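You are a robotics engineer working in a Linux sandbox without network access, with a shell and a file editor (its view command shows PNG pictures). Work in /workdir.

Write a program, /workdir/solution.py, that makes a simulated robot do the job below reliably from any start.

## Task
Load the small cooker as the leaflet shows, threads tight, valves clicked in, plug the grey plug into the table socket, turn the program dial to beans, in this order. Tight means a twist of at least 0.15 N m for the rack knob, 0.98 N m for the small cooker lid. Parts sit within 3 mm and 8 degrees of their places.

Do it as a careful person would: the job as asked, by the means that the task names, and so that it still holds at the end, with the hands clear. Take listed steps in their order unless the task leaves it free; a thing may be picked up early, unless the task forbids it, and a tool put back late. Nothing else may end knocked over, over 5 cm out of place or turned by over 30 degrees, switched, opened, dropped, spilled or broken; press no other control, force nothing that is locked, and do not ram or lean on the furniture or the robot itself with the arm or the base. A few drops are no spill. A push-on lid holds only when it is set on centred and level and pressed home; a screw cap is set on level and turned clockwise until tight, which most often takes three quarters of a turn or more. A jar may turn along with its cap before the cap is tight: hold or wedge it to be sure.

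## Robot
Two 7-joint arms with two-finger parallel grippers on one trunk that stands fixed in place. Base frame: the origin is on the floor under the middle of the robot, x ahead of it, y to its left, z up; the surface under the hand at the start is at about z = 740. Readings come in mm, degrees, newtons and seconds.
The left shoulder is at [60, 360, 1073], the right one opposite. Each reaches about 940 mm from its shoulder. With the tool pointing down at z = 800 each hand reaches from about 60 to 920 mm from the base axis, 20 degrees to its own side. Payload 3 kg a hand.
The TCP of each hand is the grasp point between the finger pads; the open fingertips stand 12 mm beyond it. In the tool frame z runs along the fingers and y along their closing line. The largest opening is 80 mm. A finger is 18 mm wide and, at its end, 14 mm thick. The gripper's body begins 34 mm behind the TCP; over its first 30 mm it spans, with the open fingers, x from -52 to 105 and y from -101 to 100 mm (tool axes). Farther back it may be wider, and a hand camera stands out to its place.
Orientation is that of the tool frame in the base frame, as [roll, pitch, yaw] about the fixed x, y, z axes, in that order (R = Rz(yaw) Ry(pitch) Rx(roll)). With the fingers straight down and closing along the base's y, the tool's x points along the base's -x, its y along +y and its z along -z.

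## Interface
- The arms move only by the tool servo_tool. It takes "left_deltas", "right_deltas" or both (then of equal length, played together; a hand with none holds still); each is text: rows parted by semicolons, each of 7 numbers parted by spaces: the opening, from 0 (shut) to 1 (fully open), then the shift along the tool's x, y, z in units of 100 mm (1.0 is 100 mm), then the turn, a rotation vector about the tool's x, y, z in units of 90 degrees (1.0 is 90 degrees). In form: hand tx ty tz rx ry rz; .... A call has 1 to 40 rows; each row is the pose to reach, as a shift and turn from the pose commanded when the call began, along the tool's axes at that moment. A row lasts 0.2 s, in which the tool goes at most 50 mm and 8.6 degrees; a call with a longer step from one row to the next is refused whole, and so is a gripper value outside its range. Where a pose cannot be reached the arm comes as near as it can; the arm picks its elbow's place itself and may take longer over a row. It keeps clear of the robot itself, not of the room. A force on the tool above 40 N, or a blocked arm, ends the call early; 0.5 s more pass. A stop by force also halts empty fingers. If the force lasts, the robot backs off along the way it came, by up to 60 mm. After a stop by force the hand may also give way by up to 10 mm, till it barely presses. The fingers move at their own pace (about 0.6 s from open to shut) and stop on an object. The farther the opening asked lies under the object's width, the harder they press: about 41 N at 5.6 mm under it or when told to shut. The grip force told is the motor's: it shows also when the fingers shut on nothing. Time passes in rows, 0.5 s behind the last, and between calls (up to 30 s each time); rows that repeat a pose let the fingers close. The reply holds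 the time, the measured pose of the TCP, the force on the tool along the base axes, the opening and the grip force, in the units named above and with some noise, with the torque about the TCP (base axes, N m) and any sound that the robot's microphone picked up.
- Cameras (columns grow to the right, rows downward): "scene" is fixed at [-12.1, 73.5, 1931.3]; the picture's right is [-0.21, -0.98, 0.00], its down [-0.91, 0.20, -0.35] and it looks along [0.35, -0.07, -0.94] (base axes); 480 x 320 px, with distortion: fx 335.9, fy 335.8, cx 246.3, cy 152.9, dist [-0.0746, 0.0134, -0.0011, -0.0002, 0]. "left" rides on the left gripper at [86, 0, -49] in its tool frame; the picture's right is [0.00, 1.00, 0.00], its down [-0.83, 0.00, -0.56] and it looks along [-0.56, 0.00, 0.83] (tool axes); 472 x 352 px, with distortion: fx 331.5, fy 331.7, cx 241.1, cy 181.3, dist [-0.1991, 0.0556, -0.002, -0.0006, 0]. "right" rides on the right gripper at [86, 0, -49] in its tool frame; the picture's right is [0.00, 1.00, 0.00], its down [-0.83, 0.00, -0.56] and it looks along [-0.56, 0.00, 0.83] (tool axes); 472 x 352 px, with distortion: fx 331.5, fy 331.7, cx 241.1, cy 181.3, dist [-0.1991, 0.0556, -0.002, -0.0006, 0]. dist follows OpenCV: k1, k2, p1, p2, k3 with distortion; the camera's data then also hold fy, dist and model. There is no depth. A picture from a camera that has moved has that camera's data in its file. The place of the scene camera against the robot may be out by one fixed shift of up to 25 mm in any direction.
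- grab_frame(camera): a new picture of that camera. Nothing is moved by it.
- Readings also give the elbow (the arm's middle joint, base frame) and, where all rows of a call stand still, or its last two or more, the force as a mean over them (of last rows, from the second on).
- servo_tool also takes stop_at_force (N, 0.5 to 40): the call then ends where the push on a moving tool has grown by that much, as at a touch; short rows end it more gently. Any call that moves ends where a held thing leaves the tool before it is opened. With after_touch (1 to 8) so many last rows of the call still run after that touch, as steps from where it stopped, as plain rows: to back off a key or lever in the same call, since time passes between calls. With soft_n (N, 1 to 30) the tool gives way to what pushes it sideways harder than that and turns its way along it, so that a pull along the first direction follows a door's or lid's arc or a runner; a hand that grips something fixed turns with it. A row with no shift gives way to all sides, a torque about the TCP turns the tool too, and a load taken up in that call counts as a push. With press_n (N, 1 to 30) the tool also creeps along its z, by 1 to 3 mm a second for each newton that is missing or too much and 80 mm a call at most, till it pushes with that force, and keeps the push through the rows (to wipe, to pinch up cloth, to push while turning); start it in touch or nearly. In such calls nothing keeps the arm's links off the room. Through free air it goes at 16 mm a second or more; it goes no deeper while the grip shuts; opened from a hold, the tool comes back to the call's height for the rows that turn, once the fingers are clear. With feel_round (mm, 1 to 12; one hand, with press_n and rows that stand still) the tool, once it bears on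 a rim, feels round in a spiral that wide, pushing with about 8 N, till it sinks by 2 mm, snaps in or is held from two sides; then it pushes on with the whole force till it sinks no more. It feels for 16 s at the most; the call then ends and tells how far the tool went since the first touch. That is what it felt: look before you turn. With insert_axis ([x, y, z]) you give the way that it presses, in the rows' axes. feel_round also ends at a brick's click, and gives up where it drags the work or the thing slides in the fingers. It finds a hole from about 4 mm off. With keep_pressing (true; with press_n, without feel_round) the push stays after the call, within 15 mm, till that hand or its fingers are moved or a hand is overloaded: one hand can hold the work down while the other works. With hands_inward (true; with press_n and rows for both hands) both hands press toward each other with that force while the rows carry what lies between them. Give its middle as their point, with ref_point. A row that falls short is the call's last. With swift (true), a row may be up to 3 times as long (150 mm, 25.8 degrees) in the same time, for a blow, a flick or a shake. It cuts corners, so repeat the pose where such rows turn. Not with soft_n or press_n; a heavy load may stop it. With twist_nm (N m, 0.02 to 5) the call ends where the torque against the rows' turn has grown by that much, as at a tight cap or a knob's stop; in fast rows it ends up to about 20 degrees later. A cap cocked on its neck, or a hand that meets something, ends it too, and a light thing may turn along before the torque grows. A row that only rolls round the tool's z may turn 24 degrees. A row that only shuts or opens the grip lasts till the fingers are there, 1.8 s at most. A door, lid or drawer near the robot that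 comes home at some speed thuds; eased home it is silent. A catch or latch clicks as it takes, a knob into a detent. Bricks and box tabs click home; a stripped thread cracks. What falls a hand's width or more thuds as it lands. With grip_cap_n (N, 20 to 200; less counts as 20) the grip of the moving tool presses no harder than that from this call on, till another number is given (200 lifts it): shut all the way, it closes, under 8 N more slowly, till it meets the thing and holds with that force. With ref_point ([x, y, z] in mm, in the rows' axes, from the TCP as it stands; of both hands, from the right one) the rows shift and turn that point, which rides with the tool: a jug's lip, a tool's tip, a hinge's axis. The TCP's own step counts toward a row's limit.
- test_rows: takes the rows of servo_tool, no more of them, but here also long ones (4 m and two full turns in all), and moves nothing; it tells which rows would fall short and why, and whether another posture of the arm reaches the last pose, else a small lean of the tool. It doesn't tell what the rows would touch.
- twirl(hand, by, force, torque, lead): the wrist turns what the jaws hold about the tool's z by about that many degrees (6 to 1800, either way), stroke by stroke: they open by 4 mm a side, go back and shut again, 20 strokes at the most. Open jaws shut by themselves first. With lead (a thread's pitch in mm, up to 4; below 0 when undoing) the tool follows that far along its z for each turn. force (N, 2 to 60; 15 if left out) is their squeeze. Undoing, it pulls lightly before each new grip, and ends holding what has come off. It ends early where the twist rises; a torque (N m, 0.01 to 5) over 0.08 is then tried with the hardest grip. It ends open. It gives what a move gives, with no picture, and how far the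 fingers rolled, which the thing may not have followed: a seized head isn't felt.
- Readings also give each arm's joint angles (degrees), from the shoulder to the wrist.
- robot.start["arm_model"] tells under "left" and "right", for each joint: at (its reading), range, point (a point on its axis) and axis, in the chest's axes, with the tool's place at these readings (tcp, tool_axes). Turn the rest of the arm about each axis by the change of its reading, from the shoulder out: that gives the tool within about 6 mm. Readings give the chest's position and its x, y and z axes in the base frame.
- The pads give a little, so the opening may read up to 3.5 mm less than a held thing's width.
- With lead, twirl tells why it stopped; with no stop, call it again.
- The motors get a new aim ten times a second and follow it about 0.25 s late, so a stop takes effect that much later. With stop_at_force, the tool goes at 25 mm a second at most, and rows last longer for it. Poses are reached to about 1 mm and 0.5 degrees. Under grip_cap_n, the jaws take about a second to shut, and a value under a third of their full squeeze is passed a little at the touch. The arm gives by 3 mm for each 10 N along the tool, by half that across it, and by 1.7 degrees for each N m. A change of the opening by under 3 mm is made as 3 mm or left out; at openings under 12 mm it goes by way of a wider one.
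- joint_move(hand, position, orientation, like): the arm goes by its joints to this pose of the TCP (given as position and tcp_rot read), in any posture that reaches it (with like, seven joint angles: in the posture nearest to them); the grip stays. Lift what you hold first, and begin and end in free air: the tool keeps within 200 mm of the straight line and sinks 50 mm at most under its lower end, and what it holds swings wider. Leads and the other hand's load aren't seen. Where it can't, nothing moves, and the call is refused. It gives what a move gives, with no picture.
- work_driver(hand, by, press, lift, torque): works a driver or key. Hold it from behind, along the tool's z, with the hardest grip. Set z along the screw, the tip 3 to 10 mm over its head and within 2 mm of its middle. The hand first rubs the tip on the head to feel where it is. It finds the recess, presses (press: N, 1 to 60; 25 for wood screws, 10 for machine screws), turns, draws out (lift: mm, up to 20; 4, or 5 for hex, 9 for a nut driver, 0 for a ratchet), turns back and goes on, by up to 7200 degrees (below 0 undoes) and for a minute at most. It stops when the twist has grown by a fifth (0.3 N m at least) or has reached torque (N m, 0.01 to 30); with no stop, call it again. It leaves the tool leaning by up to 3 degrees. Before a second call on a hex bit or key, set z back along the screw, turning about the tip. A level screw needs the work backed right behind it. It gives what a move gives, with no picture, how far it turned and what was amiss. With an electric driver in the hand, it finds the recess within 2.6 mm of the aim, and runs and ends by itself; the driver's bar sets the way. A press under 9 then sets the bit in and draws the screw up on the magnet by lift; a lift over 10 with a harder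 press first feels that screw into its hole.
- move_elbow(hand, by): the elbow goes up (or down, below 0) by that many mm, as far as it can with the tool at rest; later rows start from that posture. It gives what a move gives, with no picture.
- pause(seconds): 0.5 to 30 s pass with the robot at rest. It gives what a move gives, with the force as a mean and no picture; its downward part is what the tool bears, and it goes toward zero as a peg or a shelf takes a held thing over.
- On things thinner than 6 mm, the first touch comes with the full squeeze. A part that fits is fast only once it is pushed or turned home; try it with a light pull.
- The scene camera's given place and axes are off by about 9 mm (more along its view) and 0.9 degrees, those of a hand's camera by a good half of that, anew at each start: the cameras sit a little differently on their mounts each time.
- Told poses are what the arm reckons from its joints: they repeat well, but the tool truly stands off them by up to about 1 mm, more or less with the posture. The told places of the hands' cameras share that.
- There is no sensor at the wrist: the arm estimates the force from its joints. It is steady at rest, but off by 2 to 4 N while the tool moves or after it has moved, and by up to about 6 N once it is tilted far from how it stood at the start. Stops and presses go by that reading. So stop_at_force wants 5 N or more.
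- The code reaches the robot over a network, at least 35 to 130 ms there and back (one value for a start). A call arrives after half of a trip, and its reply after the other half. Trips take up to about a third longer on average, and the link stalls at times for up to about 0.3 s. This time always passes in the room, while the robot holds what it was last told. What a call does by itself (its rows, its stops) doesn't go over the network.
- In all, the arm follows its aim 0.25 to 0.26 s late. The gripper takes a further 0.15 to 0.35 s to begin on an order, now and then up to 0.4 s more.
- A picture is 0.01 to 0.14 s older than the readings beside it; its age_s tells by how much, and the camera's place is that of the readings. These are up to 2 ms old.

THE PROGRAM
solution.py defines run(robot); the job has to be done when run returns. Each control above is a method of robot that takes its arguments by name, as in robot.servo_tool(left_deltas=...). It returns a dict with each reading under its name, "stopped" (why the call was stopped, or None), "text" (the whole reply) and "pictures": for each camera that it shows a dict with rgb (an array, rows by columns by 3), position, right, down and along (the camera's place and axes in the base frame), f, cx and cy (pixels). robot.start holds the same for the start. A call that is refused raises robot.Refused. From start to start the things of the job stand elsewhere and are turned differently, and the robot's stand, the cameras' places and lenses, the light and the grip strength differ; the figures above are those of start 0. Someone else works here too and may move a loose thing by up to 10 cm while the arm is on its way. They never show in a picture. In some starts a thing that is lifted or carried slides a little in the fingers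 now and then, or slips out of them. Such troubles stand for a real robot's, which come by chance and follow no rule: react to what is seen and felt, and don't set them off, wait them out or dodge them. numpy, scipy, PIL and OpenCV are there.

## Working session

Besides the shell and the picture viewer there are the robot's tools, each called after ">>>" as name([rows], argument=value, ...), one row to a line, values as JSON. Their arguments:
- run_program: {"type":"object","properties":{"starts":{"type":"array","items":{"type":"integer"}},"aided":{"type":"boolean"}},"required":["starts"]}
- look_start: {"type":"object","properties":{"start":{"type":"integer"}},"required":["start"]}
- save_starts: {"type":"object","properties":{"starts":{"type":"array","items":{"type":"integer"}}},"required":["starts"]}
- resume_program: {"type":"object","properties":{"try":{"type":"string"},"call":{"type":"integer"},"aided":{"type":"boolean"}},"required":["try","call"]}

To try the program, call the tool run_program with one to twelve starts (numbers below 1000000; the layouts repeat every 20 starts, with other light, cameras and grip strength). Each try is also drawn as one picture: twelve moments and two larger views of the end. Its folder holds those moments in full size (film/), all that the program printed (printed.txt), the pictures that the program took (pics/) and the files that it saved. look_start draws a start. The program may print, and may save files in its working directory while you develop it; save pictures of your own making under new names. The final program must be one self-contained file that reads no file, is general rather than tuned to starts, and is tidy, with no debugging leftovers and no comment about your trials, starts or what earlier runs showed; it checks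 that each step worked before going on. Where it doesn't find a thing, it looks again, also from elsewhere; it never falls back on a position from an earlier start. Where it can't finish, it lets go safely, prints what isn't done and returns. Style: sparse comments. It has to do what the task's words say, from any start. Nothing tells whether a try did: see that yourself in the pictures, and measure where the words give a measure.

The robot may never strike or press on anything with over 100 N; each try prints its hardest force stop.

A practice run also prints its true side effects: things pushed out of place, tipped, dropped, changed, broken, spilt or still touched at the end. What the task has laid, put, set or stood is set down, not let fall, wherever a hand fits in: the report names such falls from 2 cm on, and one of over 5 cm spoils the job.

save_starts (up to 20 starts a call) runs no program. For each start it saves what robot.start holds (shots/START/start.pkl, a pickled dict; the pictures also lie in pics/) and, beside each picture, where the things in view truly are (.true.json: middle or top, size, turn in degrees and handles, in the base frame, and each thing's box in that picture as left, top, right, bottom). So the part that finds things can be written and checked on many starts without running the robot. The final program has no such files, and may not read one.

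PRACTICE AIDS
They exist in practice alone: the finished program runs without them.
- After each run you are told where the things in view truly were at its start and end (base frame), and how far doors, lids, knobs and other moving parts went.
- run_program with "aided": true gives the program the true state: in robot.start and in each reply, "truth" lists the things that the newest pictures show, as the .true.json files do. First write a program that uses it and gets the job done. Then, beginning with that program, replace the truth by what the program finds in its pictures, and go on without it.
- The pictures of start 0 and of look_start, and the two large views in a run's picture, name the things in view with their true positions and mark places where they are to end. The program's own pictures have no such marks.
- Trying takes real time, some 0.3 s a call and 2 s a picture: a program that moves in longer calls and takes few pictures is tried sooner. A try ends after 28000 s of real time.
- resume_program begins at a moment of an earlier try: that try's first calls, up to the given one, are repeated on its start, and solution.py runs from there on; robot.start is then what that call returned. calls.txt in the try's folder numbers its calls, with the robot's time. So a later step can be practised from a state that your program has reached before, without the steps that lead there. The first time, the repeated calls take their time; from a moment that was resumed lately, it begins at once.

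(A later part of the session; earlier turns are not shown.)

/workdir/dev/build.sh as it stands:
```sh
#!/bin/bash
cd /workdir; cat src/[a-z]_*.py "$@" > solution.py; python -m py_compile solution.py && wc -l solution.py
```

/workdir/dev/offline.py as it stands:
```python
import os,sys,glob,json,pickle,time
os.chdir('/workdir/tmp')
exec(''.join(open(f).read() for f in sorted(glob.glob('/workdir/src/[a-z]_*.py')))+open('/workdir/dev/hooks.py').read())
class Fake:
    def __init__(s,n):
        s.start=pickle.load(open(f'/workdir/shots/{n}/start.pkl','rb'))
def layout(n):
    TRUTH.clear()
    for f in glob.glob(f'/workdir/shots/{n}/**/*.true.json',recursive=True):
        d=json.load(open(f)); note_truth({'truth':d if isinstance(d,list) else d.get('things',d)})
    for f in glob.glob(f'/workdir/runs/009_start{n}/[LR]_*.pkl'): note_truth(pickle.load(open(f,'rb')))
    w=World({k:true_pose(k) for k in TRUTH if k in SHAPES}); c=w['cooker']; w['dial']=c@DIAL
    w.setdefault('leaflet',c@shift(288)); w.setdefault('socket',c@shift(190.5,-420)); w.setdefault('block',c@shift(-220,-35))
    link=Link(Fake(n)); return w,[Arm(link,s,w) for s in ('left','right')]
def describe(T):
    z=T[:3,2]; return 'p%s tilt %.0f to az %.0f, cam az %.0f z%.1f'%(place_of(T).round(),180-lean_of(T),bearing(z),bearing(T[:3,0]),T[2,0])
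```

```bash
cd /workdir && cat src/c_models.py src/c_picture.py
```

```text
CLOSE, FAR = 1, -1
COLOURS = ('any', 'red', 'blue', 'yellow', 'wood', 'white', 'grey', 'dark', 'plain')


class Model:
    """What a thing looks like: points on its edges, each between two faces, and points on its coloured faces."""

    def __init__(self, *pieces):
        (self.points, self.tangents, self.left, self.right, self.sharp, self.sight,
         self.spots, self.normals, self.colours) = (np.concatenate(column) for column in zip(*pieces))
        self.middle = (self.points.min(0) + self.points.max(0)) / 2
        self.size = norm(self.points - self.middle).max()

    def seen_from(self, eye):
        """Which edge points lie on the outline or on a plain crease, and which spots face the eye."""
        view = unit(eye - self.points)
        a, b = (view * self.left).sum(1), (view * self.right).sum(1)
        edges = ((a * b < 0) | self.sharp & (np.minimum(a, b) > .15)) & (np.abs((view * self.tangents).sum(1)) < .88)
        return edges & (self.sight * (300 - norm(eye - self.middle)) >= 0), (unit(eye - self.spots) * self.normals).sum(1) > .3


def loft(loops, colour='any', pitch=3.0, frame=np.eye(4), sharp=55, caps=(0, 1), sight=0):
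    """The skin over closed loops that run anticlockwise, from the bottom up. An end without a cap has no edge;
    sight is CLOSE or FAR for a piece that looks so from there alone."""
    loops = list(carry(frame, np.array(loops, float)))
    middles = [np.tile(loop.mean(0), (len(loop), 1)) for loop in (loops[0], loops[-1])]
    a = np.array(middles[:1] * caps[0] + loops + middles[1:] * caps[1])
    b = np.roll(a, -1, 1)
    normals = unit(np.cross(b[1:] - a[:-1], a[1:] - b[:-1]))
    start, end, left, right = (np.vstack([p.reshape(-1, 3), q.reshape(-1, 3)]) for p, q in [
        (a[1:-1], a[:-1]), (b[1:-1], a[1:]), (normals[:-1], np.roll(normals, 1, 1)), (normals[1:], normals)])
    bend = (left * right).sum(1)
    counts = np.floor(norm(end - start) / pitch + np.arange(len(start)) * .618 % 1).astype(int) * (bend < .9999)
    i = np.repeat(np.arange(len(start)), counts)
    along = (np.concatenate([np.arange(n) for n in counts]) + .5) / counts[i]
    points = start[i] + (end - start)[i] * along[:, None]

    area = np.cumsum(norm(np.cross(b[1:] - a[:-1], a[1:] - b[:-1])).ravel() / 2)
    k = np.arange(.5, area[-1] / (2.5 * pitch) ** 2 * (colour != 'any'))
    j = np.searchsorted(area, k * (2.5 * pitch) ** 2)
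    u, v = (.15 + .7 * (k * f % 1)[:, None] for f in (.755, .57))
    low, high = (p.reshape(-1, 3)[j] * (1 - u) + q.reshape(-1, 3)[j] * u for p, q in [(a[:-1], b[:-1]), (a[1:], b[1:])])
    return (points, unit(end - start)[i], left[i], right[i], bend[i] < np.cos(np.radians(sharp)),
            np.full(len(i), sight), low * (1 - v) + high * v, normals.reshape(-1, 3)[j], np.full(len(j), COLOURS.index(colour)))


def lathe(profile, *style, **options):
    a = np.linspace(0, 2 * np.pi, int(24 + max(r for r, _ in profile) / 2), endpoint=False)
    return loft([np.c_[r * np.cos(a), r * np.sin(a), z + 0 * a] for r, z in profile], *style, **options)


def oblong(x, y, z, radius=0.0):
    """A level loop round a rectangle, with its corners rounded."""
    corners = [(x[1] - radius, y[1] - radius), (x[0] + radius, y[1] - radius),
               (x[0] + radius, y[0] + radius), (x[1] - radius, y[0] + radius)]
    return [(cx + radius * np.cos(a), cy + radius * np.sin(a), z) for i, (cx, cy) in enumerate(corners)
            for a in np.radians(90 * i + np.linspace(0, 90, 4 if radius else 1))]


def brick(x, y, z, *style, radius=0.0, **options):
    """A box with all its edges rounded."""
    steps = [(1 - np.sin(a), 1 - np.cos(a)) for a in np.radians([0, 45, 90])] if radius else [(0, 0)]
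    levels = [(radius * d, z[0] + radius * h) for d, h in steps] + [(radius * d, z[1] - radius * h) for d, h in steps[::-1]]
    return loft([oblong((x[0] + d, x[1] - d), (y[0] + d, y[1] - d), h, radius and radius - d + .01) for d, h in levels],
                *style, **options)


def patch(x, y, *style, **options):
    return loft([oblong(x, y, -.1), oblong(x, y, 0)], *style, **options)


def disc(radius, *style, **options):
    return lathe([(radius, -.1), (radius, 0)], *style, **options)


def holder(frame, x, y, depth):
    inner = both(x - 2), both(y - 2)
    return loft([oblong(both(x), both(y), -depth), oblong(both(x), both(y), 0), oblong(*inner, 0), oblong(*inner, -1)],
                'dark', 3, frame, caps=(1, 0))


def pan(colour, filling):
    return Model(lathe([(79.4, 5), (81.9, 42), (80.1, 42), (79.1, 30)], colour, 5, caps=OPEN),
                 lathe([(13.6, 28), (13.6, 41), (12.6, 42), (6.4, 42), (6.4, 41)], colour, 2.5, caps=OPEN, sharp=40),
                 lathe([(70, 26), (25, 26)], filling, 8, caps=OPEN))


def cap(colour, radius, height):
    return Model(lathe([(radius - .5, 0), (radius, .5), (radius, height - 2.6), (radius - .8, height - .8),
                        (radius - 2.6, height)], colour, 2))


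OPEN = (0, 0)
FACING = turn(y=-90) @ turn(z=-90)
MODELS = {
    'cooker': Model(
        lathe([(114.4, 160), (114.4, 184.8), (97.1, 184.8), (94, 177)], 'dark', 6, caps=OPEN),
        *[brick((116, 138.4), both(26.2), (167.2, 177.3), 'dark', 4, frame=turn(z=a), radius=2) for a in (65, -115)],
        patch(both(50.4), (43, 156), 'plain', 5, shift(-119.2) @ FACING),
        holder(SPOON_HOLDER, 4.8, 29, 47.4), holder(CUP_HOLDER, 23.2, 13.8, 22.7)),
    'dial': Model(brick(both(4.7), both(17.5), (8, 22), 'dark', 2, frame=FACING, radius=1.5),
                  patch(both(1.8), (1.9, 16.1), 'white', .8, FACING @ shift(z=22.2))),
    'leaflet': Model(patch(both(213), (0, 332), 'plain', 10, LEAFLET @ FACING),
                     patch(both(229), (143, 157), 'any', 10, shift(-96) @ FACING)),
    'socket': Model(
        patch(both(42), (5.8, 88), 'white', 4, FACING), disc(25.6, 'any', 4, FACING @ shift(0, 46.4)),
        brick((10.7, 53.3), both(45.5), (3, 93), 'white', 5, radius=2),
        *[patch((x - 1.4, x + 1.4), (46.7, 54.1), 'any', 1, FACING, sight=CLOSE) for x in both(6.2)],
        disc(2.4, 'any', 1, FACING @ shift(0, 38.4), sight=CLOSE)),
    'block': Model(brick(both(18), both(18), (0, 15.5), 'wood', 2.5), disc(3.9, 'any', 2, shift(z=15.5))),
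    'pot': Model(lathe([(99, 138.4), (100.1, 138.9), (100.1, 139.6), (91, 139.6), (91, 134)], 'plain', 6, caps=OPEN),
                 lathe([(93.4, 15), (93.4, 125)], 'any', 8, caps=OPEN)),
    'rack': Model(
        lathe([(69.4, 15.2), (70.4, 15.2), (70.4, 15.5), (61.6, 15.5), (61.6, 15.2), (62.6, 15.2)], 'plain', 5, caps=OPEN),
        *[brick((14, 58), both(4.2), (15.2, 15.5), 'plain', 4, frame=turn(z=a)) for a in (0, 120, 240)],
        lathe([(5.8, 25), (5.8, 96.8), (3.1, 96.8)], 'any', 3, caps=OPEN), lathe([(3.1, 99), (3.1, 110)], 'any', 1.5)),
    'bean pan': pan('blue', 'dark'),
    'rice pan': pan('yellow', 'any'),
    'knob': cap('red', 15.3, 22),
    'lid': Model(
        lathe([(111.4, 0), (114.4, 0), (114.8, 24), (110.8, 31), (100, 40), (60, 46)], 'dark', 6),
        lathe([(11.3, -10), (11.3, 0), (3.5, 0), (3.5, -1)], 'plain', 1.2, FLOAT_SEAT, caps=OPEN),
        lathe([(4, -11), (4, 0)], 'any', 1.2, STEAM_PIN),
        lathe([(9.2, -38), (9.2, 38)], 'any', 5, LID_HANDLE @ turn(y=90), caps=OPEN)),
    'steam valve': cap('grey', 13.5, 24),
    'float valve': Model(lathe([(2.2, 0), (2.9, .7), (2.9, 9.9)], 'plain', 1.2, caps=(1, 0)),
                         lathe([(6.5, 10.9), (6.5, 22.9), (5.8, 23.6)], 'red', 1.5)),
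    'drip cup': Model(loft([oblong(both(x), both(y), z, radius) for x, y, z, radius in [
        (19.8, 11.8, 0, 1.8), (19.8, 11.3, 42.9, 1.8), (19.3, 10.9, 42.9, 1), (19.3, 10.9, 41, 1)]],
        'plain', 2.5, caps=(1, 0))),
    'spoon': Model(loft([oblong(both(x), both(y), z, 1.5) for x, y, z in [
        (2, 13.2, 0), (2, 19.8, 3.5), (2, 25.4, 11), (2, 25.4, 54), (6.7, 8.8, 73.5), (6.7, 8.8, 168.6)]], 'white', 3)),
    'plug': Model(
        brick((-27.4, 0), both(13.4), (0, 24.2), 'plain', 2, radius=3.4, sight=CLOSE),
        patch((-26.8, -.6), both(13), 'any', 2, shift(z=23), sight=FAR),
        *[brick((2, 15.9), (y - .75, y + .75), (12.4, 21.2), 'any', 2.5) for y in both(6.4)],
        lathe([(2.3, 2), (2.3, 19.8)], 'any', 2, shift(z=4.1) @ turn(y=90), sight=CLOSE),
        lathe([(6, 28), (4.5, 39)], 'plain', 2, shift(z=12) @ turn(y=-90), caps=OPEN)),
}


def ramp(values, zero, one):
    return np.clip((values - zero) / (one - zero), 0, 1)


def nudge(x):
    return shift(*x[:3]) @ turn(*x[3:])


class Camera:
    """A hand's camera and how far it sits from where it is told to be."""

    def __init__(self):
        self.error, self.offset = np.zeros(6), np.eye(4)


class Picture:
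    def __init__(self, shot, camera, tool, gap):
        self.camera, self.tool, self.gap = camera, tool, gap
        self.told = shift(*shot['position'])
        self.told[:3, :3] = Rotation.from_matrix(np.array([shot['right'], shot['down'], shot['along']]).T).as_matrix()
        self.focus, self.centre = vec(shot['f'], shot.get('fy', shot['f'])), vec(shot['cx'], shot['cy'])
        self.distortion = shot.get('dist', np.zeros(5))
        self.rgb = shot['rgb'].astype(np.float32)
        self.image = cv2.GaussianBlur(np.sqrt(self.rgb * 255), (0, 0), .6)
        self.size = vec(*self.rgb.shape[1::-1])
        self.grains = {}
        self.paints = self.classify()
        self.fingers = [(tool @ turn(z=a) @ shift(y=gap / 2), box) for a in (0, 180)
                        for box in (Box(both(14), (-4, 19), (-10, 17)), Box(both(16), (-2, 32), (-40, -4)))]

    def classify(self):
        """How well each pixel suits each of COLOURS and, last, the table's green."""
        smooth = cv2.GaussianBlur(self.rgb, (0, 0), .7)
        r, g, b = np.log(smooth + 12).transpose(2, 0, 1)
        light, green, warm = smooth.mean(2), g - (r + b) / 2, r - b
        even = ramp(np.abs(warm), .4, .27)
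        plain = even * ramp(np.abs(green), .14, .07)
        return np.dstack([0 * r, ramp(green, -.07, -.17) * ramp(warm, .25, .45), ramp(warm, -.25, -.4),
                          ramp(warm, .33, .48) * ramp(green, .05, .12),
                          ramp(warm, .25, .38) * ramp(np.abs(green - .04), .16, .1), plain * ramp(light, 60, 110),
                          plain * ramp(light, 18, 32) * ramp(light, 215, 175), plain * ramp(light, 200, 140), plain,
                          even * ramp(green, .07, .13)])

    def grain(self, blur):
        """The direction of the edges round each pixel, as a doubled angle whose length tells how plain they are."""
        blur = round(max(blur, .7) * 2) / 2
        if blur not in self.grains:
            gx, gy = (cv2.Sobel(self.image, -1, dx, 1 - dx) / 8 for dx in (1, 0))
            xx, yy, xy = ((a * b).sum(2) for a, b in [(gx, gx), (gy, gy), (gx, gy)])
            tensor = np.dstack([xx - yy, 2 * xy, xx + yy]) / np.sqrt(1 + (xx + yy) / 100)[..., None]
            tensor = cv2.GaussianBlur(tensor, (0, 0), blur)
            self.grains[blur] = tensor[..., :2] / (tensor[..., 2:] + 12 / max(1, blur))
        return self.grains[blur]

    @property
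    def pose(self):
        return self.told @ self.camera.offset

    @property
    def eye(self):
        return place_of(self.pose)

    def scale(self, place):
        """Pixels per mm at the place."""
        return self.focus[0] / norm(place - self.eye)

    def project(self, points):
        """The pixels of the points, and which of them lie in the picture."""
        local = carry(inverse(self.pose), points)
        depth = np.maximum(local[..., 2], 1)
        x, y = local[..., 0] / depth, local[..., 1] / depth
        k1, k2, p1, p2, k3 = self.distortion
        square = x * x + y * y
        r = np.minimum(square, 1.4)
        scale = 1 + r * (k1 + r * (k2 + r * k3)) + 2 * (p1 * y + p2 * x)
        pixels = np.stack([x * scale + p2 * r, y * scale + p1 * r], -1) * self.focus + self.centre
        return pixels, (depth > 10) & (square < 1.4) & ((pixels > 2) & (pixels < self.size - 3)).all(-1)

    def read(self, layers, pixels):
        columns, rows = np.clip(np.rint(pixels), 0, self.size - 1).astype(int).T
        return layers[rows.T, columns.T]

    def shows(self, points, world):
        eye = self.eye
        return self.project(points)[1] & ~hidden(self.fingers, points, eye) & ~world.hides(points, eye)

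    def facing(self, name, T):
        """The indices of the model's edge points and spots that the thing at T turns to the camera."""
        model, eye = MODELS[name], carry(inverse(T), self.eye)
        edges, spots = map(np.flatnonzero, model.seen_from(eye))
        free = ~World({name: np.eye(4)}).hides(np.vstack([model.points[edges], model.spots[spots]]), eye)
        return edges[free[:len(edges)]], spots[free[len(edges):]]

    def features(self, name, T, world):
        """Those of them that the picture shows, and what share of the edge points that is."""
        model = MODELS[name]
        if not self.project(carry(T, model.points[::7]))[1].any():
            return [], [], 0
        edges, spots = self.facing(name, T)
        shown = self.shows(carry(T, np.vstack([model.points[edges], model.spots[spots]])), world.without(name))
        return edges[shown[:len(edges)]], spots[shown[len(edges):]], shown[:len(edges)].sum() / max(1, len(edges))

    def across(self, points, tangents):
        pixels, inside = self.project(points)
        along = unit(self.project(points + tangents * .1)[0] - pixels)
        return pixels, along[..., ::-1] * vec(1, -1), inside

    def rate(self, name, edges, spots, poses, blur):
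        """How well the edges and the colours of the picture agree with the thing at each of the poses."""
        model, R, t = MODELS[name], poses[:, :3, :3].transpose(0, 2, 1), poses[:, None, :3, 3]
        pixels, n, inside = self.across(model.points[edges] @ R + t, model.tangents[edges] @ R)
        grain = self.read(self.grain(blur), pixels)
        match = grain[..., 0] * (n[..., 0] ** 2 - n[..., 1] ** 2) + grain[..., 1] * 2 * n[..., 0] * n[..., 1]
        pixels, shown = self.project(model.spots[spots] @ R + t)
        paint = self.read(self.paints, pixels)[:, np.arange(len(spots)), model.colours[spots]]
        paint = ((paint * shown).sum(1) + .25) / (shown.sum(1) + .5)
        return (match * inside).sum(1) / (.8 * inside.sum(1) + .2 * len(edges) + 3) * paint

    def find_edges(self, points, tangents, reach):
        """The edge nearest to each point within reach pixels: its pixel, its normal and a weight."""
        pixels, n, _ = self.across(points, tangents)
        steps = np.arange(-reach - 1, reach + 1.01, .5)
        spread = pixels[:, None] + steps[:, None] * n[:, None]
        side = (n[:, ::-1] * vec(1, -1))[:, None]
        left, middle, right = (cv2.remap(self.image, (spread + k * side).astype(np.float32), None, cv2.INTER_CUBIC,
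                                         borderMode=cv2.BORDER_REPLICATE) for k in (-1, 0, 1))
        profile = (left + middle + right) / 3
        slope = norm(profile[:, 2:] - profile[:, :-2])
        before, here, after = slope[:, :-2], slope[:, 1:-1], slope[:, 2:]
        merit = np.sqrt(here) * np.exp(-.5 * (steps[2:-2] / reach) ** 2) * ((here >= after) & (here > before))
        i = np.arange(len(points)), merit.argmax(1)
        offset = steps[2:-2][i[1]] + .25 * (before - after)[i] / np.minimum((before + after - 2 * here)[i], -1e-6)
        return pixels + offset[:, None] * n, n, (merit[i] > 0) * ramp(here[i], 2.5, 12)


class Unknown:
    """A pose to be fitted, free to shift and turn in the given frame by about the given amounts."""

    def __init__(self, name, pose, freedom, frame=None):
        self.name, self.first, self.freedom = name, pose, vec(*freedom)
        self.frame = shift(*place_of(pose)) if frame is None else frame
        self.change = np.zeros(6)

    @property
    def pose(self):
        return self.frame @ nudge(self.change) @ inverse(self.frame) @ self.first


def leverage(frame, points, pulls):
    R = frame[:3, :3]
    return np.hstack([pulls @ R, np.radians(np.cross(points - frame[:3, 3], pulls) @ R)])


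def adjust(sightings, world, reaches, cameras=(), seeming=None):
    """Fits the unknowns of the (picture, unknown) pairs, and the errors of the cameras, to the pictures' edges.

    seeming tells where the thing seems to be in each picture while the cameras' errors are still unknown.
    """
    unknowns = list({id(unknown): unknown for _, unknown in sightings}.values())
    if not unknowns:
        return
    owners = unknowns + list(cameras)
    scale = np.concatenate([u.freedom for u in unknowns] + [vec(5, 5, 7, .5, .5, .5) for _ in cameras])
    values = [u.change for u in unknowns] + [camera.error for camera in cameras]
    for reach in reaches:
        found = []
        for picture, unknown in sightings:
            model, T = MODELS[unknown.name], seeming[picture] if seeming else unknown.pose
            edges = picture.features(unknown.name, T, world)[0]
            if len(edges) > 5:
                found.append((picture, unknown, model.points[edges], *picture.find_edges(
                    carry(T, model.points[edges]), model.tangents[edges] @ T[:3, :3].T, reach)))
        for _ in range(3):
            normal, side = np.eye(len(scale)), -np.concatenate(values) / np.where(scale, scale, 1)
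            for picture, unknown, local, targets, n, weights in found:
                points = carry(unknown.pose, local)
                pixels = picture.project(points + np.eye(4, 3, -1)[:, None] * .1)[0]
                pulls = ((pixels[1:] - pixels[0]) * n).sum(-1).T * 10
                miss = ((targets - pixels[0]) * n).sum(1)
                J = np.zeros((len(points), len(owners), 6))
                J[:, owners.index(unknown)] = leverage(unknown.frame, points, pulls)
                if picture.camera in cameras:
                    J[:, owners.index(picture.camera)] = -leverage(picture.pose, points, pulls)
                J = J.reshape(len(points), -1) * scale
                weights = weights * min(2, 100 / len(points)) / (1 + (miss / (6 if seeming else max(.4, reach / 4))) ** 2)
                normal += J.T @ (J * weights[:, None])
                side += J.T @ (miss * weights)
            for value, step in zip(values, (np.linalg.solve(normal, side) * scale).reshape(-1, 6)):
                value += step
            for camera in cameras:
                camera.offset = nudge(camera.error)
```

```bash
cd /workdir && cat src/c_sight.py src/c_watch.py src/d_plan.py
```

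```text
class Habit:
    """How to look for a thing on the table: the agreement that makes it sure, a ring on which its colour shows,
    the step of the search, the poses in which it may rest and the headings to try once its place is known."""

    def __init__(self, sure, colour, radius, height, pitch, rests=(np.eye(4),), spins=()):
        self.sure, self.colour, self.ring = sure, COLOURS.index(colour), ring(radius, height, 12 if radius else 1)
        self.pitch, self.rests, self.spins = pitch, rests, spins


def ring(radius, height, count):
    a = np.linspace(0, 2 * np.pi, count, endpoint=False)
    return np.c_[radius * np.cos(a), radius * np.sin(a), height + 0 * a]


def on_side(height, middle):
    return shift(z=height) @ turn(y=-90) @ shift(z=-middle)


def headed(headings, rest=np.eye(4)):
    return [turn(z=heading) @ rest for heading in headings]


HABITS = {
    'cooker': Habit(.35, 'dark', 106, 185, 9, spins=range(0, 360, 5)),
    'leaflet': Habit(.45, 'plain', 20, 200, 10, headed((-8, 0, 8), shift(70))),
    'pot': Habit(.45, 'plain', 95, 140, 8),
    'lid': Habit(.42, 'dark', 95, 40, 8, spins=range(0, 360, 5)),
    'bean pan': Habit(.42, 'blue', 80, 38, 7),
    'rice pan': Habit(.42, 'yellow', 80, 38, 7),
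    'rack': Habit(.42, 'plain', 66, 15, 6, spins=range(0, 120, 6)),
    'socket': Habit(.35, 'white', 0, 47, 6, headed((-20, 0, 20))),
    'spoon': Habit(.5, 'white', 12, 7, 7, headed(range(0, 360, 9), on_side(6.7, 32))),
    'block': Habit(.5, 'wood', 10, 15, 4, headed(range(0, 90, 18))),
    'plug': Habit(.37, 'plain', 6, 16, 4, headed(range(0, 360, 20), shift(14))),
    'knob': Habit(.45, 'red', 6, 14, 4),
    'drip cup': Habit(.5, 'plain', 5, 26, 4, headed(range(0, 180, 18))),
    'steam valve': Habit(.34, 'grey', 6, 14, 4),
    'float valve': Habit(.3, 'red', 0, 7, 3, headed(range(0, 360, 24), on_side(6.5, 17))),
}
GLIMPSE = .12  # the least share of a thing's edges that a picture has to show
# How far a fit may shift and turn a thing.
FLAT, AFLOAT, SETTLED = (8, 8, 0, 0, 0, 10), (8, 8, 8, 0, 0, 10), (1, 1, 0, 0, 0, 2)


def table_grid(pitch, near=None):
    low, high = (vec(100, -900), vec(1200, 900)) if near is None else (near[:2] - 135, near[:2] + 135)
    x, y = np.meshgrid(*(np.arange(a, b, pitch) for a, b in zip(low, high)))
    return np.dstack([x, y, np.full(x.shape, TABLE)])


def table_outline(pictures):
    """The straight edges round the green top, as rows of an outward normal and an offset."""
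    grid, green = table_grid(8), 0
    for picture in pictures:
        pixels, inside = picture.project(grid)
        green = np.maximum(green, picture.read(picture.paints[..., -1], pixels) * inside)
    green = cv2.morphologyEx((green > .6).astype(np.uint8), cv2.MORPH_OPEN, np.ones((5, 5)))
    count, labels = cv2.connectedComponents(green)
    if count < 2:
        raise Failed('the table was not found')
    return ConvexHull(grid[labels == np.bincount(labels[green > 0]).argmax()][:, :2]).equations


def distinct(rated, count, spacing):
    """The best rated poses that lie apart from each other."""
    chosen = []
    for rate, T in sorted(rated, key=lambda pair: -pair[0]):
        if len(chosen) < count and all(norm(place_of(T) - place_of(other)) > spacing for _, other in chosen):
            chosen.append((rate, T))
    return chosen


def scan(picture, name, places, world):
    """Rated poses at which the thing may rest on the table, by one picture."""
    habit = HABITS[name]
    pixels, inside = picture.project(places[:, None] + habit.ring)
    paint = picture.read(cv2.dilate(picture.paints[..., habit.colour], np.ones((3, 3))), pixels)
    places = places[(inside.mean(1) > .5) & ((paint * inside).sum(1) > .65 * inside.sum(1))]
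    pixels, inside = picture.project(places[:, None] + ring(MODELS[name].size + 15, 0, 12))
    places = places[(picture.read(picture.paints[..., -1], pixels) * inside).sum(1) > 1.5]
    middles = places + habit.ring.mean(0)
    behind = middles + (middles - picture.eye) * habit.ring[0, 2] / (picture.eye[2] - middles[:, 2:])
    places = places[~world.hides(behind, picture.eye)]
    tiles, rated = np.floor(places[:, :2] / 110) @ vec(1, 100), []
    for tile, rest in itertools.product(set(tiles), habit.rests):
        poses = np.tile(rest, ((tiles == tile).sum(), 1, 1))
        poses[:, :3, 3] += places[tiles == tile]
        typical = poses.mean(0)
        edges, spots = picture.facing(name, typical)
        rates = picture.rate(name, edges[::len(edges) // 70 + 1], spots[::len(spots) // 20 + 1], poses,
                             habit.pitch * picture.scale(place_of(typical)) / 2.2)
        rated += [(rates[i], poses[i]) for i in np.argsort(-rates)[:3] if rates[i] > .05]
    return rated


def agreement(pictures, name, T, world, blur=0.0):
    """How well the pictures agree with the thing standing at T, blurred by so many mm."""
    total = weights = 0
    for picture in pictures:
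        edges, spots, share = picture.features(name, T, world)
        if share > GLIMPSE:
            scale = picture.scale(place_of(T))
            total += share ** 2 * scale * picture.rate(name, edges, spots, T[None], blur * scale)[0]
            weights += share ** 2 * scale
    return total / (weights or 1)


def fitted(pictures, name, T, world, reaches, freedom=FLAT, frame=None):
    unknown = Unknown(name, T, freedom, frame)
    adjust([(picture, unknown) for picture in pictures if picture.features(name, T, world)[2] > GLIMPSE], world, reaches)
    return unknown.pose


def respun(pictures, name, T, world):
    """T turned to the heading that the pictures agree with best."""
    return max([T] + [T @ turn(z=a) for a in HABITS[name].spins if a],
               key=lambda other: agreement(pictures, name, other, world, 4))


def inland(outline, places):
    return -(places[..., :2] @ outline[:, :2].T + outline[:, 2]).max(-1)


def locate(pictures, name, world, outline, near=None, height=0.0):
    """The rate and pose of the best match for the thing on the table, or so high over it."""
    world, habit = world.without(name), HABITS[name]
    places = table_grid(habit.pitch, near)
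    places = places[inland(outline, places) > -10] + UP * height
    rated = [pair for picture in pictures for pair in distinct(scan(picture, name, places, world), 3, 10)]
    rated = [(agreement(pictures, name, T, world, habit.pitch), T) for _, T in distinct(rated, 12, 6)]
    best = 0, None
    for _, T in distinct(rated, 2 if habit.spins else 4, 10):
        T = fitted(pictures, name, T, world, (8, 4))
        if habit.spins:
            T = respun(pictures, name, T, world)
        T = fitted(pictures, name, T, world, (4, 2))
        rate = agreement(pictures, name, T, world)
        if rate > best[0] and world.room_at([T], part_points(name), floor=1000)[0] > (-40 if name == 'leaflet' else -5):
            best = rate, T
    return best


def snapped(picture, name, T, world, span, freedom=FLAT):
    """The pose within span of T at which the thing fits the picture best."""
    edges, spots, _ = picture.features(name, T, world)
    steps = [np.linspace(-span, span, 9) if free else [0] for free in freedom[:3]]
    poses = np.array([shift(*step) @ T for step in itertools.product(*steps)])
    blur = span / 8 * picture.scale(place_of(T))
    best = poses[picture.rate(name, edges, spots[::len(spots) // 30 + 1], poses, blur).argmax()]
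    return fitted([picture], name, best, world, (2 + 2 * blur, 3, 2), freedom)


def calibrate(pictures, cooker):
    """Finds the cameras' errors from several views of the cooker; returns its pose."""
    empty, cameras = World(), list({picture.camera for picture in pictures})
    for span in (30, 14, 8):
        seeming = {picture: snapped(picture, 'cooker', cooker, empty, span, AFLOAT) for picture in pictures
                   if picture.features('cooker', cooker, empty)[2] > .4}
        unknown = Unknown('cooker', put_at(cooker, vec(*cooker[:2, 3], TABLE)), (20, 20, 0, 0, 0, 10))
        sightings = [(picture, unknown) for picture in seeming]
        adjust(sightings, empty, (2,), cameras, seeming)
        adjust(sightings, empty, (4, 2), cameras)
        cooker = respun(pictures, 'cooker', unknown.pose, empty)
    return cooker


MOUNT = shift(86, 0, -49) @ turn(y=-34) @ turn(z=90)


def viewing(eye, yaw, slant):
    """The tool's pose that has the camera at eye, looking slant degrees ahead of straight down."""
    T = pointing(yaw, slant - 34)
    return shift(*(eye - place_of(T @ MOUNT))) @ T


def watching(target, distance, yaw, slant):
    return viewing(target - distance * pointing(yaw, slant)[:3, 2], yaw, slant)


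def wide_views(s):
    return [viewing(vec(440, 130 * s, 1270), -40 * s, 5), viewing(vec(400, 130 * s, 1250), 10 * s, 30),
            viewing(vec(400, 460 * s, 1250), -10 * s, 33), viewing(vec(440, 460 * s, 1270), 0, 0)]


def middle_of(name, T):
    return carry(T, MODELS[name].middle)


class Sight:
    """Finds the things with the hands' cameras and keeps the world up to date."""

    def __init__(self, link, arms, world):
        self.link, self.arms, self.world = link, arms, world
        self.cameras = {arm: Camera() for arm in arms}
        self.outline = None

    def look(self, arm):
        shot = self.link.call('grab_frame', camera=arm.side)['pictures'][arm.side]
        return Picture(shot, self.cameras[arm], arm.pose, arm.gap)

    def tour(self, arm, poses):
        """Pictures from those of the poses that the hand gets to."""
        arm.partner.park()
        arm.opening = 80
        return [self.look(arm) for T in poses if arm.travel(T)]

    def arm_for(self, place):
        return self.arms[int(place[1] < 0)]

    def inspect(self, target, distance, count=2, yaws=range(0, 360, 30), slants=(10, 35), arm=None):
        """Pictures of a place from different sides."""
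        arm = arm or self.arm_for(target)
        poses = np.array([watching(target, distance, yaw, slant) for yaw in yaws for slant in slants])
        eyes = (poses @ MOUNT)[:, :3, 3]
        costs = arm.chain.best_postures(poses[:, None], self.world)[1] + [arm.off(T) / 60 for T in poses]
        costs += 1000 * (self.world.room_at(poses, hand_points(80)) < 20)
        costs += [40 * self.world.hides((target + unit(eye - target) * 40)[None], eye)[0] for eye in eyes]
        chosen = distinct([(-cost, T @ MOUNT) for cost, T in zip(costs, poses) if cost < 1000], count, distance / 2)
        return self.tour(arm, [T @ inverse(MOUNT) for _, T in chosen])

    def survey(self):
        """Looks over the table with both hands, works out the cameras' errors on the cooker and finds the things."""
        left, right = self.arms
        pictures = self.tour(left, wide_views(1)) + self.tour(right, wide_views(-1)[::-1])
        cooker = locate(pictures, 'cooker', self.world, table_outline(pictures))[1]
        if cooker is None:
            raise Failed('the cooker was not found')
        self.world['cooker'], place = cooker, place_of(cooker)
        for arm in (right, left):
            pictures += self.tour(arm, [watching(place + vec(-90, 0, 100), 390, 25 * arm.sign, 33),
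                                        watching(place + vec(-40, 0, 130), 380, -75 * arm.sign, 30)])
        self.place_cooker(calibrate(pictures, self.world.pop('cooker')))
        if agreement(pictures, 'cooker', self.world['cooker'], self.world) < HABITS['cooker'].sure:
            del self.world['cooker'], self.world['dial']
            raise Failed('the cooker was not found')
        self.outline = table_outline(pictures)
        found = ['cooker'] + [name for name in list(HABITS)[1:] if self.find(pictures, name)]
        unknowns = [Unknown(name, self.world[name], SETTLED) for name in found if name != 'leaflet']
        adjust([(picture, u) for picture in pictures for u in unknowns], self.world, (3, 2), list(self.cameras.values()))
        self.world.update({u.name: u.pose for u in unknowns})
        self.place_cooker(self.world['cooker'])

    def place_cooker(self, T):
        self.world.update(cooker=T, dial=T @ DIAL)

    def find(self, pictures, name, near=None):
        rate, T = locate(pictures, name, self.world, self.outline, near)
        if rate > HABITS[name].sure:
            self.world[name] = T
        return rate > HABITS[name].sure

    def refit(self, pictures, name, T, freedom=FLAT):
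        """Corrects the pose of a thing that should be at T or close by; tells whether it is there."""
        sure = HABITS[name].sure
        settled = fitted(pictures, name, T, self.world, (5, 3, 2), np.minimum(freedom, (1.5, 1.5, 1.5, 0, 0, 3)))
        rated = [(agreement(pictures, name, settled, self.world) + .08, settled)]
        for picture in pictures:
            if picture.features(name, T, self.world)[2] > GLIMPSE:
                other = fitted(pictures, name, snapped(picture, name, T, self.world, 10, freedom), self.world, (3, 2), freedom)
                rated.append((agreement(pictures, name, other, self.world), other))
        rate, T = max(rated, key=lambda pair: pair[0])
        if rate > sure:
            self.world[name] = T
        return rate > sure

    def follow_up(self, pictures, name):
        """Finds a thing where it was last seen or, if it has been moved, nearby; forgets it otherwise."""
        T = self.world[name]
        if not self.refit(pictures, name, T) and not self.find(pictures, name, middle_of(name, T)):
            del self.world[name]
        return name in self.world

    def review(self, place, names):
        """Looks at a place anew and follows up those of the things that should be near it."""
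        pictures = self.inspect(vec(*place[:2], TABLE + 20), 400)
        for name in names:
            if name in self.world and norm(place_of(self.world[name]) - place) < 200:
                self.follow_up(pictures, name)
        for name in names:
            if name not in self.world:
                self.find(pictures, name, place)

    def search(self, name, near=None):
        """Looks for a thing round the place near, then all over the table and last behind the cooker."""
        cooker, pictures = place_of(self.world['cooker']), []
        rounds = [lambda: self.inspect(vec(*near[:2], TABLE + 20), 400)] if near is not None else []
        for arm in sorted(self.arms, key=lambda arm: near is not None and arm is not self.arm_for(near)):
            rounds.append(lambda arm=arm: self.tour(arm, wide_views(arm.sign)))
        for x, y in [(-160, 0), (-150, 250), (-150, -250), (110, 150), (110, -150)]:
            rounds.append(lambda x=x, y=y: self.inspect(cooker + vec(x, y, 20), 380))
        for take_pictures in rounds:
            pictures = take_pictures()
            if self.find(pictures, name):
                return
        raise Failed('the %s was not found' % name)

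    def gauge(self, arm, name):
        """Measures from straight above how the part and the pot stand in the cooker; tells whether the part was seen."""
        cooker = self.world['cooker']
        pictures = self.inspect(place_of(cooker) + UP * RIM, 290, 1, slants=(0,), arm=arm)
        bias = place_of(fitted(pictures, 'cooker', cooker, self.world, (4, 2), SETTLED)) - place_of(cooker)
        seen = [part for part in {'pot', name} if self.refit(pictures, part, self.world[part])]
        self.world.update({part: shift(*-bias) @ self.world[part] for part in seen})
        return name in seen

    def dial_angle(self, picture):
        """The dial's angle from the upright, clockwise as one faces it."""
        pivot, world = self.world['cooker'] @ DIAL, self.world.without('dial')
        poses = [snapped(picture, 'dial', pivot @ turn(x=a), world, 4, (2, 2, 2, 0, 0, 0)) for a in range(-126, 100, 9)]
        T = max(poses, key=lambda T: agreement([picture], 'dial', T, world, .7))
        T = fitted([picture], 'dial', T, world, (5, 3, 2), (2, 2, 2, 6, 0, 0), put_at(pivot, place_of(T)))
        if agreement([picture], 'dial', T, world) < .4:
            raise Failed('the dial could not be read')
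        self.world['dial'] = T
        return rotvec_of(inverse(pivot) @ T)[0]


class Grip:
    """A way to hold a part: the tool's pose in the part's frame, the opening before it and the width held."""

    def __init__(self, tool, opening, width, cost=0.0):
        self.tool, self.opening, self.width, self.cost = tool, opening, width, cost


def upright(height, opening, width, pitches=(0,), yaws=(0,)):
    return [Grip(shift(z=height + max(0, abs(pitch) - 35) * .3) @ pointing(yaw, pitch), opening, width, abs(pitch) / 10)
            for yaw in yaws for pitch in pitches]


def lying(length, opening, width):
    """Grips on a part that lies with its x up, leaning so that they also serve once it stands."""
    return [Grip(shift(9.3, 0, length) @ pointing(yaw, pitch), opening, width, cost)
            for yaw, pitch, cost in [(180, 55, 0), (180, 65, 2), (0, -62, 0), (0, -70, 2)]]


def from_above(length, opening, width, yaws, cost=0.0):
    """Grips on a part that lies with its x up and is to stay so."""
    return [Grip(shift(-7, 0, length) @ turn(y=90) @ turn(z=yaw) @ shift(-4 * np.sign(pitch), 0, 14.5 + abs(pitch) / 18)
                 @ pointing(0, pitch), opening, width, cost + abs(pitch) / 15) for yaw in yaws for pitch in (0, 25, 37, -20, -35, -50)]


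LEANS = (0, 15, -15, 28, -30, -45, -55)
GRIPS = {
    'pot': [Grip(shift(0, 92, 127) @ pointing(yaw), 40, 3.5) for yaw in (0, 180)],
    'rack': upright(105, 50, 11, yaws=range(0, 120, 20)),
    'bean pan': upright(45.5, 55, 25),
    'rice pan': upright(45.5, 55, 25),
    'knob': upright(17, 50, 29),
    'lid': [Grip(LID_HANDLE @ shift(z=3) @ pointing(yaw), 55, 17.5) for yaw in (0, 180)],
    'steam valve': upright(18, 48, 26, LEANS),
    'float valve': lying(22, 32, 12),
    'drip cup': upright(40, 58, 39.5, (0, 20, -20, 30, -30, 40, -40), (90, -90)),
    'spoon': lying(105, 36, 17),
    'plug': [Grip(shift(-16, 0, 18) @ pointing(yaw, pitch), 48, 26, cost)
             for yaw, pitch, cost in [(180, -35, 0), (0, 25, 3)]],
}
# Grips that only have to move a part across the table.
LOOSE_GRIPS = {
    'rack': upright(103, 50, 11, (0, 25, -25), range(0, 120, 30)),
    'bean pan': upright(45.5, 55, 25, (0, 15, -15, -28)),
    'rice pan': upright(45.5, 55, 25, (0, 15, -15, -28)),
    'knob': upright(17, 50, 29, LEANS),
    'lid': [Grip(LID_HANDLE @ shift(z=3) @ pointing(yaw, pitch), 55, 17.5, abs(pitch) / 10)
            for yaw in (0, 180) for pitch in (0, 20, -20)],
    'steam valve': GRIPS['steam valve'],
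    'float valve': from_above(17, 32, 12, (0, 180)) + from_above(12, 42, 22.5, (90, -90), 6)
    + from_above(18, 32, 14, (-15, 15, 165, 195), 4),
    'drip cup': upright(34, 58, 39.5, (0, 25, -25, -45), (90, -90)) + upright(34, 42, 23, (0, 25, -25, -45), (0, 180)),
    'spoon': from_above(92, 36, 17, (0, 180)),
}
ROUND = [turn(z=a) for a in range(0, 360, 15)]
SYMMETRY = {'lid': [turn()], 'plug': [turn()], 'drip cup': [turn(), turn(z=180)], 'spoon': [turn(), turn(z=180)],
            'rack': [turn(), turn(z=120), turn(z=240)]}


def spins(name, T):
    """The poses in which the part looks as it does in T; one that lies keeps its x up."""
    return [T @ S for S in SYMMETRY.get(name, ROUND)] if lean_of(T) < 45 else [T]


def aligned(name, T, like):
    """T turned about the part's own axis, as far as the part's symmetry allows, to be nearest to like."""
    if name in SYMMETRY or lean_of(T) > 45:
        return min(spins(name, T), key=lambda other: norm(rotvec_of(inverse(like) @ other)))
    return T @ turn(z=bearing((inverse(T) @ like)[:3, 0]))


def hover_of(name):
    return 120 if MODELS[name].size > 60 else 70


class Errand:
    """Where a part may go and how it may be held, with the lift and the twist that the hand needs there."""

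    def __init__(self, name, goals, grips, lift=50, twist=0):
        self.name, self.goals, self.grips, self.lift, self.twist = name, goals, grips, lift, twist


class Plan:
    """The arm and grip for an errand, with the tool's poses where it takes and leaves the part."""

    def __init__(self, cost, arm, grip, take, leave):
        self.cost, self.arm, self.grip, self.take, self.leave = cost, arm, grip, take, leave
        self.path = None

    def paths(self, errand):
        height = max(self.take[2, 3] + 70, self.leave[2, 3] + errand.lift)
        lifted, over = (raised(T, height - T[2, 3]) for T in (self.take, self.leave))
        first = stations([backed(self.take, hover_of(errand.name)), self.take, lifted], 70)
        last = stations([over, self.leave, self.leave @ turn(z=errand.twist)])[1:]
        return [first + between(lifted, over, 130, 30, spin) + last for spin in whole_turns(lifted, over)]


def tool_costs(world, arm, name, poses, gap, way):
    """What it costs to bring the tool to each of the poses from way(pose)."""
    points = hand_points(gap)
    room = np.minimum(world.room_at(poses, points, [name], floor=15),
                      world.room_at([way(T, 30) for T in poses], points, [name]))
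    across = np.maximum(0, [-arm.sign * T[1, 3] for T in poses])
    cost = (np.maximum(0, 14 - room) / 5) ** 2 + 1000 * (room < 1) + across / 40
    free = np.flatnonzero(cost < 1000)
    if len(free):
        cost[free] += arm.chain.best_postures(np.array([[way(poses[i], 70), poses[i]] for i in free]), world)[1]
    return cost


def make_plan(world, arms, errand, shunned=()):
    """The cheapest way to run the errand, or None; it keeps away from the grips of plans that went wrong."""
    name, plans = errand.name, []
    for arm, grip in itertools.product(arms, errand.grips):
        takes, leaves = ([T @ grip.tool for T in poses] for poses in (spins(name, world[name]), errand.goals))
        cost = tool_costs(world, arm, name, takes, grip.opening, backed)
        cost += [25 * sum(bad.arm is arm and apart(bad.take, T) < 45 for bad in shunned) for T in takes]
        if cost.min() < 1000:
            cost = cost[:, None] + tool_costs(world, arm, name, leaves, grip.width + 10, raised) + grip.cost
            cost += np.array([[abs(heading_change(A, B)) for B in leaves] for A in takes]) / 90
            for i, j in zip(*np.unravel_index(np.argsort(cost, None)[:4], cost.shape)):
                plans.append(Plan(cost[i, j], arm, grip, takes[i], leaves[j]))
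    plans = sorted((plan for plan in plans if plan.cost < 1000), key=lambda plan: plan.cost)
    rated = []
    for arm in arms:
        options = [(plan, path) for plan in [own for own in plans if own.arm is arm][:10] for path in plan.paths(errand)]
        if options:
            strains = arm.chain.best_postures(padded([path for _, path in options]), world)[1]
            rated += [(plan.cost + strain + len(path) / 8, plan, path) for (plan, path), strain in zip(options, strains)]
    cost, plan, path = min(rated, key=lambda option: option[0], default=(1000, None, None))
    if cost < 1000:
        plan.cost, plan.path = cost, path
        return plan


def free_spots(world, outline, name):
    """Poses for the part on open stretches of the table that are easy to reach, the best first."""
    cooker, size = place_of(world['cooker']), MODELS[name].size
    places = table_grid(30).reshape(-1, 3)
    off_cord = (places[:, 0] < cooker[0] - size) | (places[:, 1] > cooker[1] + 200)
    places = places[(inland(outline, places) > size + 30) & off_cord]
    room = world.room(places[:, None] + np.outer((10, 60, 120, 180), UP), [name], floor=1000, far=250) - size
    reach = np.hypot(places[:, 0] - 60, np.abs(places[:, 1]) - 360)
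    merit = np.minimum(room, 110) - norm(places - place_of(world[name])) / 12 - np.abs(reach - 480) / 4 \
        - np.maximum(0, np.abs(places[:, 1]) - 400) / 3
    spots = distinct([(m, shift(*place)) for m, place, r in zip(merit, places, room) if r > 25], 6, 80)
    rest = {'float valve': on_side(6.5, 12), 'spoon': on_side(6.7, 85)}.get(name, np.eye(4))
    yaws = {'float valve': (0, 90, -90, 180), 'spoon': (0, -45, 45), 'drip cup': (0, 90), 'lid': (-54, 36, 126, -144)}
    return [spot @ turn(z=yaw) @ rest for _, spot in spots for yaw in yaws.get(name, (0,))]


def way_out(world, arm):
    """Rows that lift the load, first sliding it aside if something hangs over it."""
    start, points = arm.pose, arm.points()
    ways = [[start, raised(start, 60)], [start, backed(start, 60)]]
    for distance, heading in itertools.product((10, 20, 35), range(0, 360, 30)):
        aside = shift(*carry(turn(z=heading), vec(distance, 0, 2))) @ start
        ways.append([aside, raised(aside, 60)])
    begun = min(2, world.room_at([start], points, floor=1000)[0] - 2.5)

    def worth(way):
        slide, rise = (world.room_at(between(A, B, 8, 8), points, floor=1000).min() for A, B in zip([start] + way, way))
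        return min(rise, 9) - norm(place_of(way[0]) - place_of(start)) / 8 - 100 * (slide < begun)

    first, second = ways[0] if worth(ways[0]) >= 9 else max(ways, key=worth)
    return between(start, first, 8, 8) + [first] + between(first, second, 15, 8) + [second]
```

```bash
cd /workdir && export OMP_NUM_THREADS=1 OPENBLAS_NUM_THREADS=1 && cp -r src tmp/src_017 && dev/build.sh dev/hooks.py && timeout 500 python dev/t9.py 7 12 19 2>&1 | tail -50; cat dev/lg.sh; python -m pyflakes solution.py 2>&1 | head
```

```text
2001 solution.py
start 7 [590. -24.] l8 l10 l9 l12 l6 r6 r4 ? r19 r10 r7 10s
   drip cup [-162.    9.]: None
     aside drip cup left c27 p[428. -15. 777.] tilt 45 to az 1, cam az 1 z0.7 -> [520. 270. 777.]
start 12 [640.  26.] l8 l10 l8 l10 l8 r4 l3 l10 r12 r35 r7 7s
start 19 [590.  26.] l8 l12 l8 l12 l5 r6 l5 l16 r12 r11 r7 9s
   float valve [-170.  -58.]: None
     aside float valve right c13 p[431. -25. 756.] tilt 25 to az 31, cam az -149 z-0.4 -> [ 519. -240.  755.]
#!/bin/bash
sed -e 's/; the commanded pose.*//' -e 's/servo_ //' -e 's/the force on the tool changed by as much as was asked/FORCE/' -e "s/'insert_axis': \[[^]]*\]//" -e 's/, /,/g' -e 's/(\(left\|right\) hand)//' /workdir/runs/$1/log.txt | cut -c1-${2:-300}
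python3.13: No module named pyflakes
```

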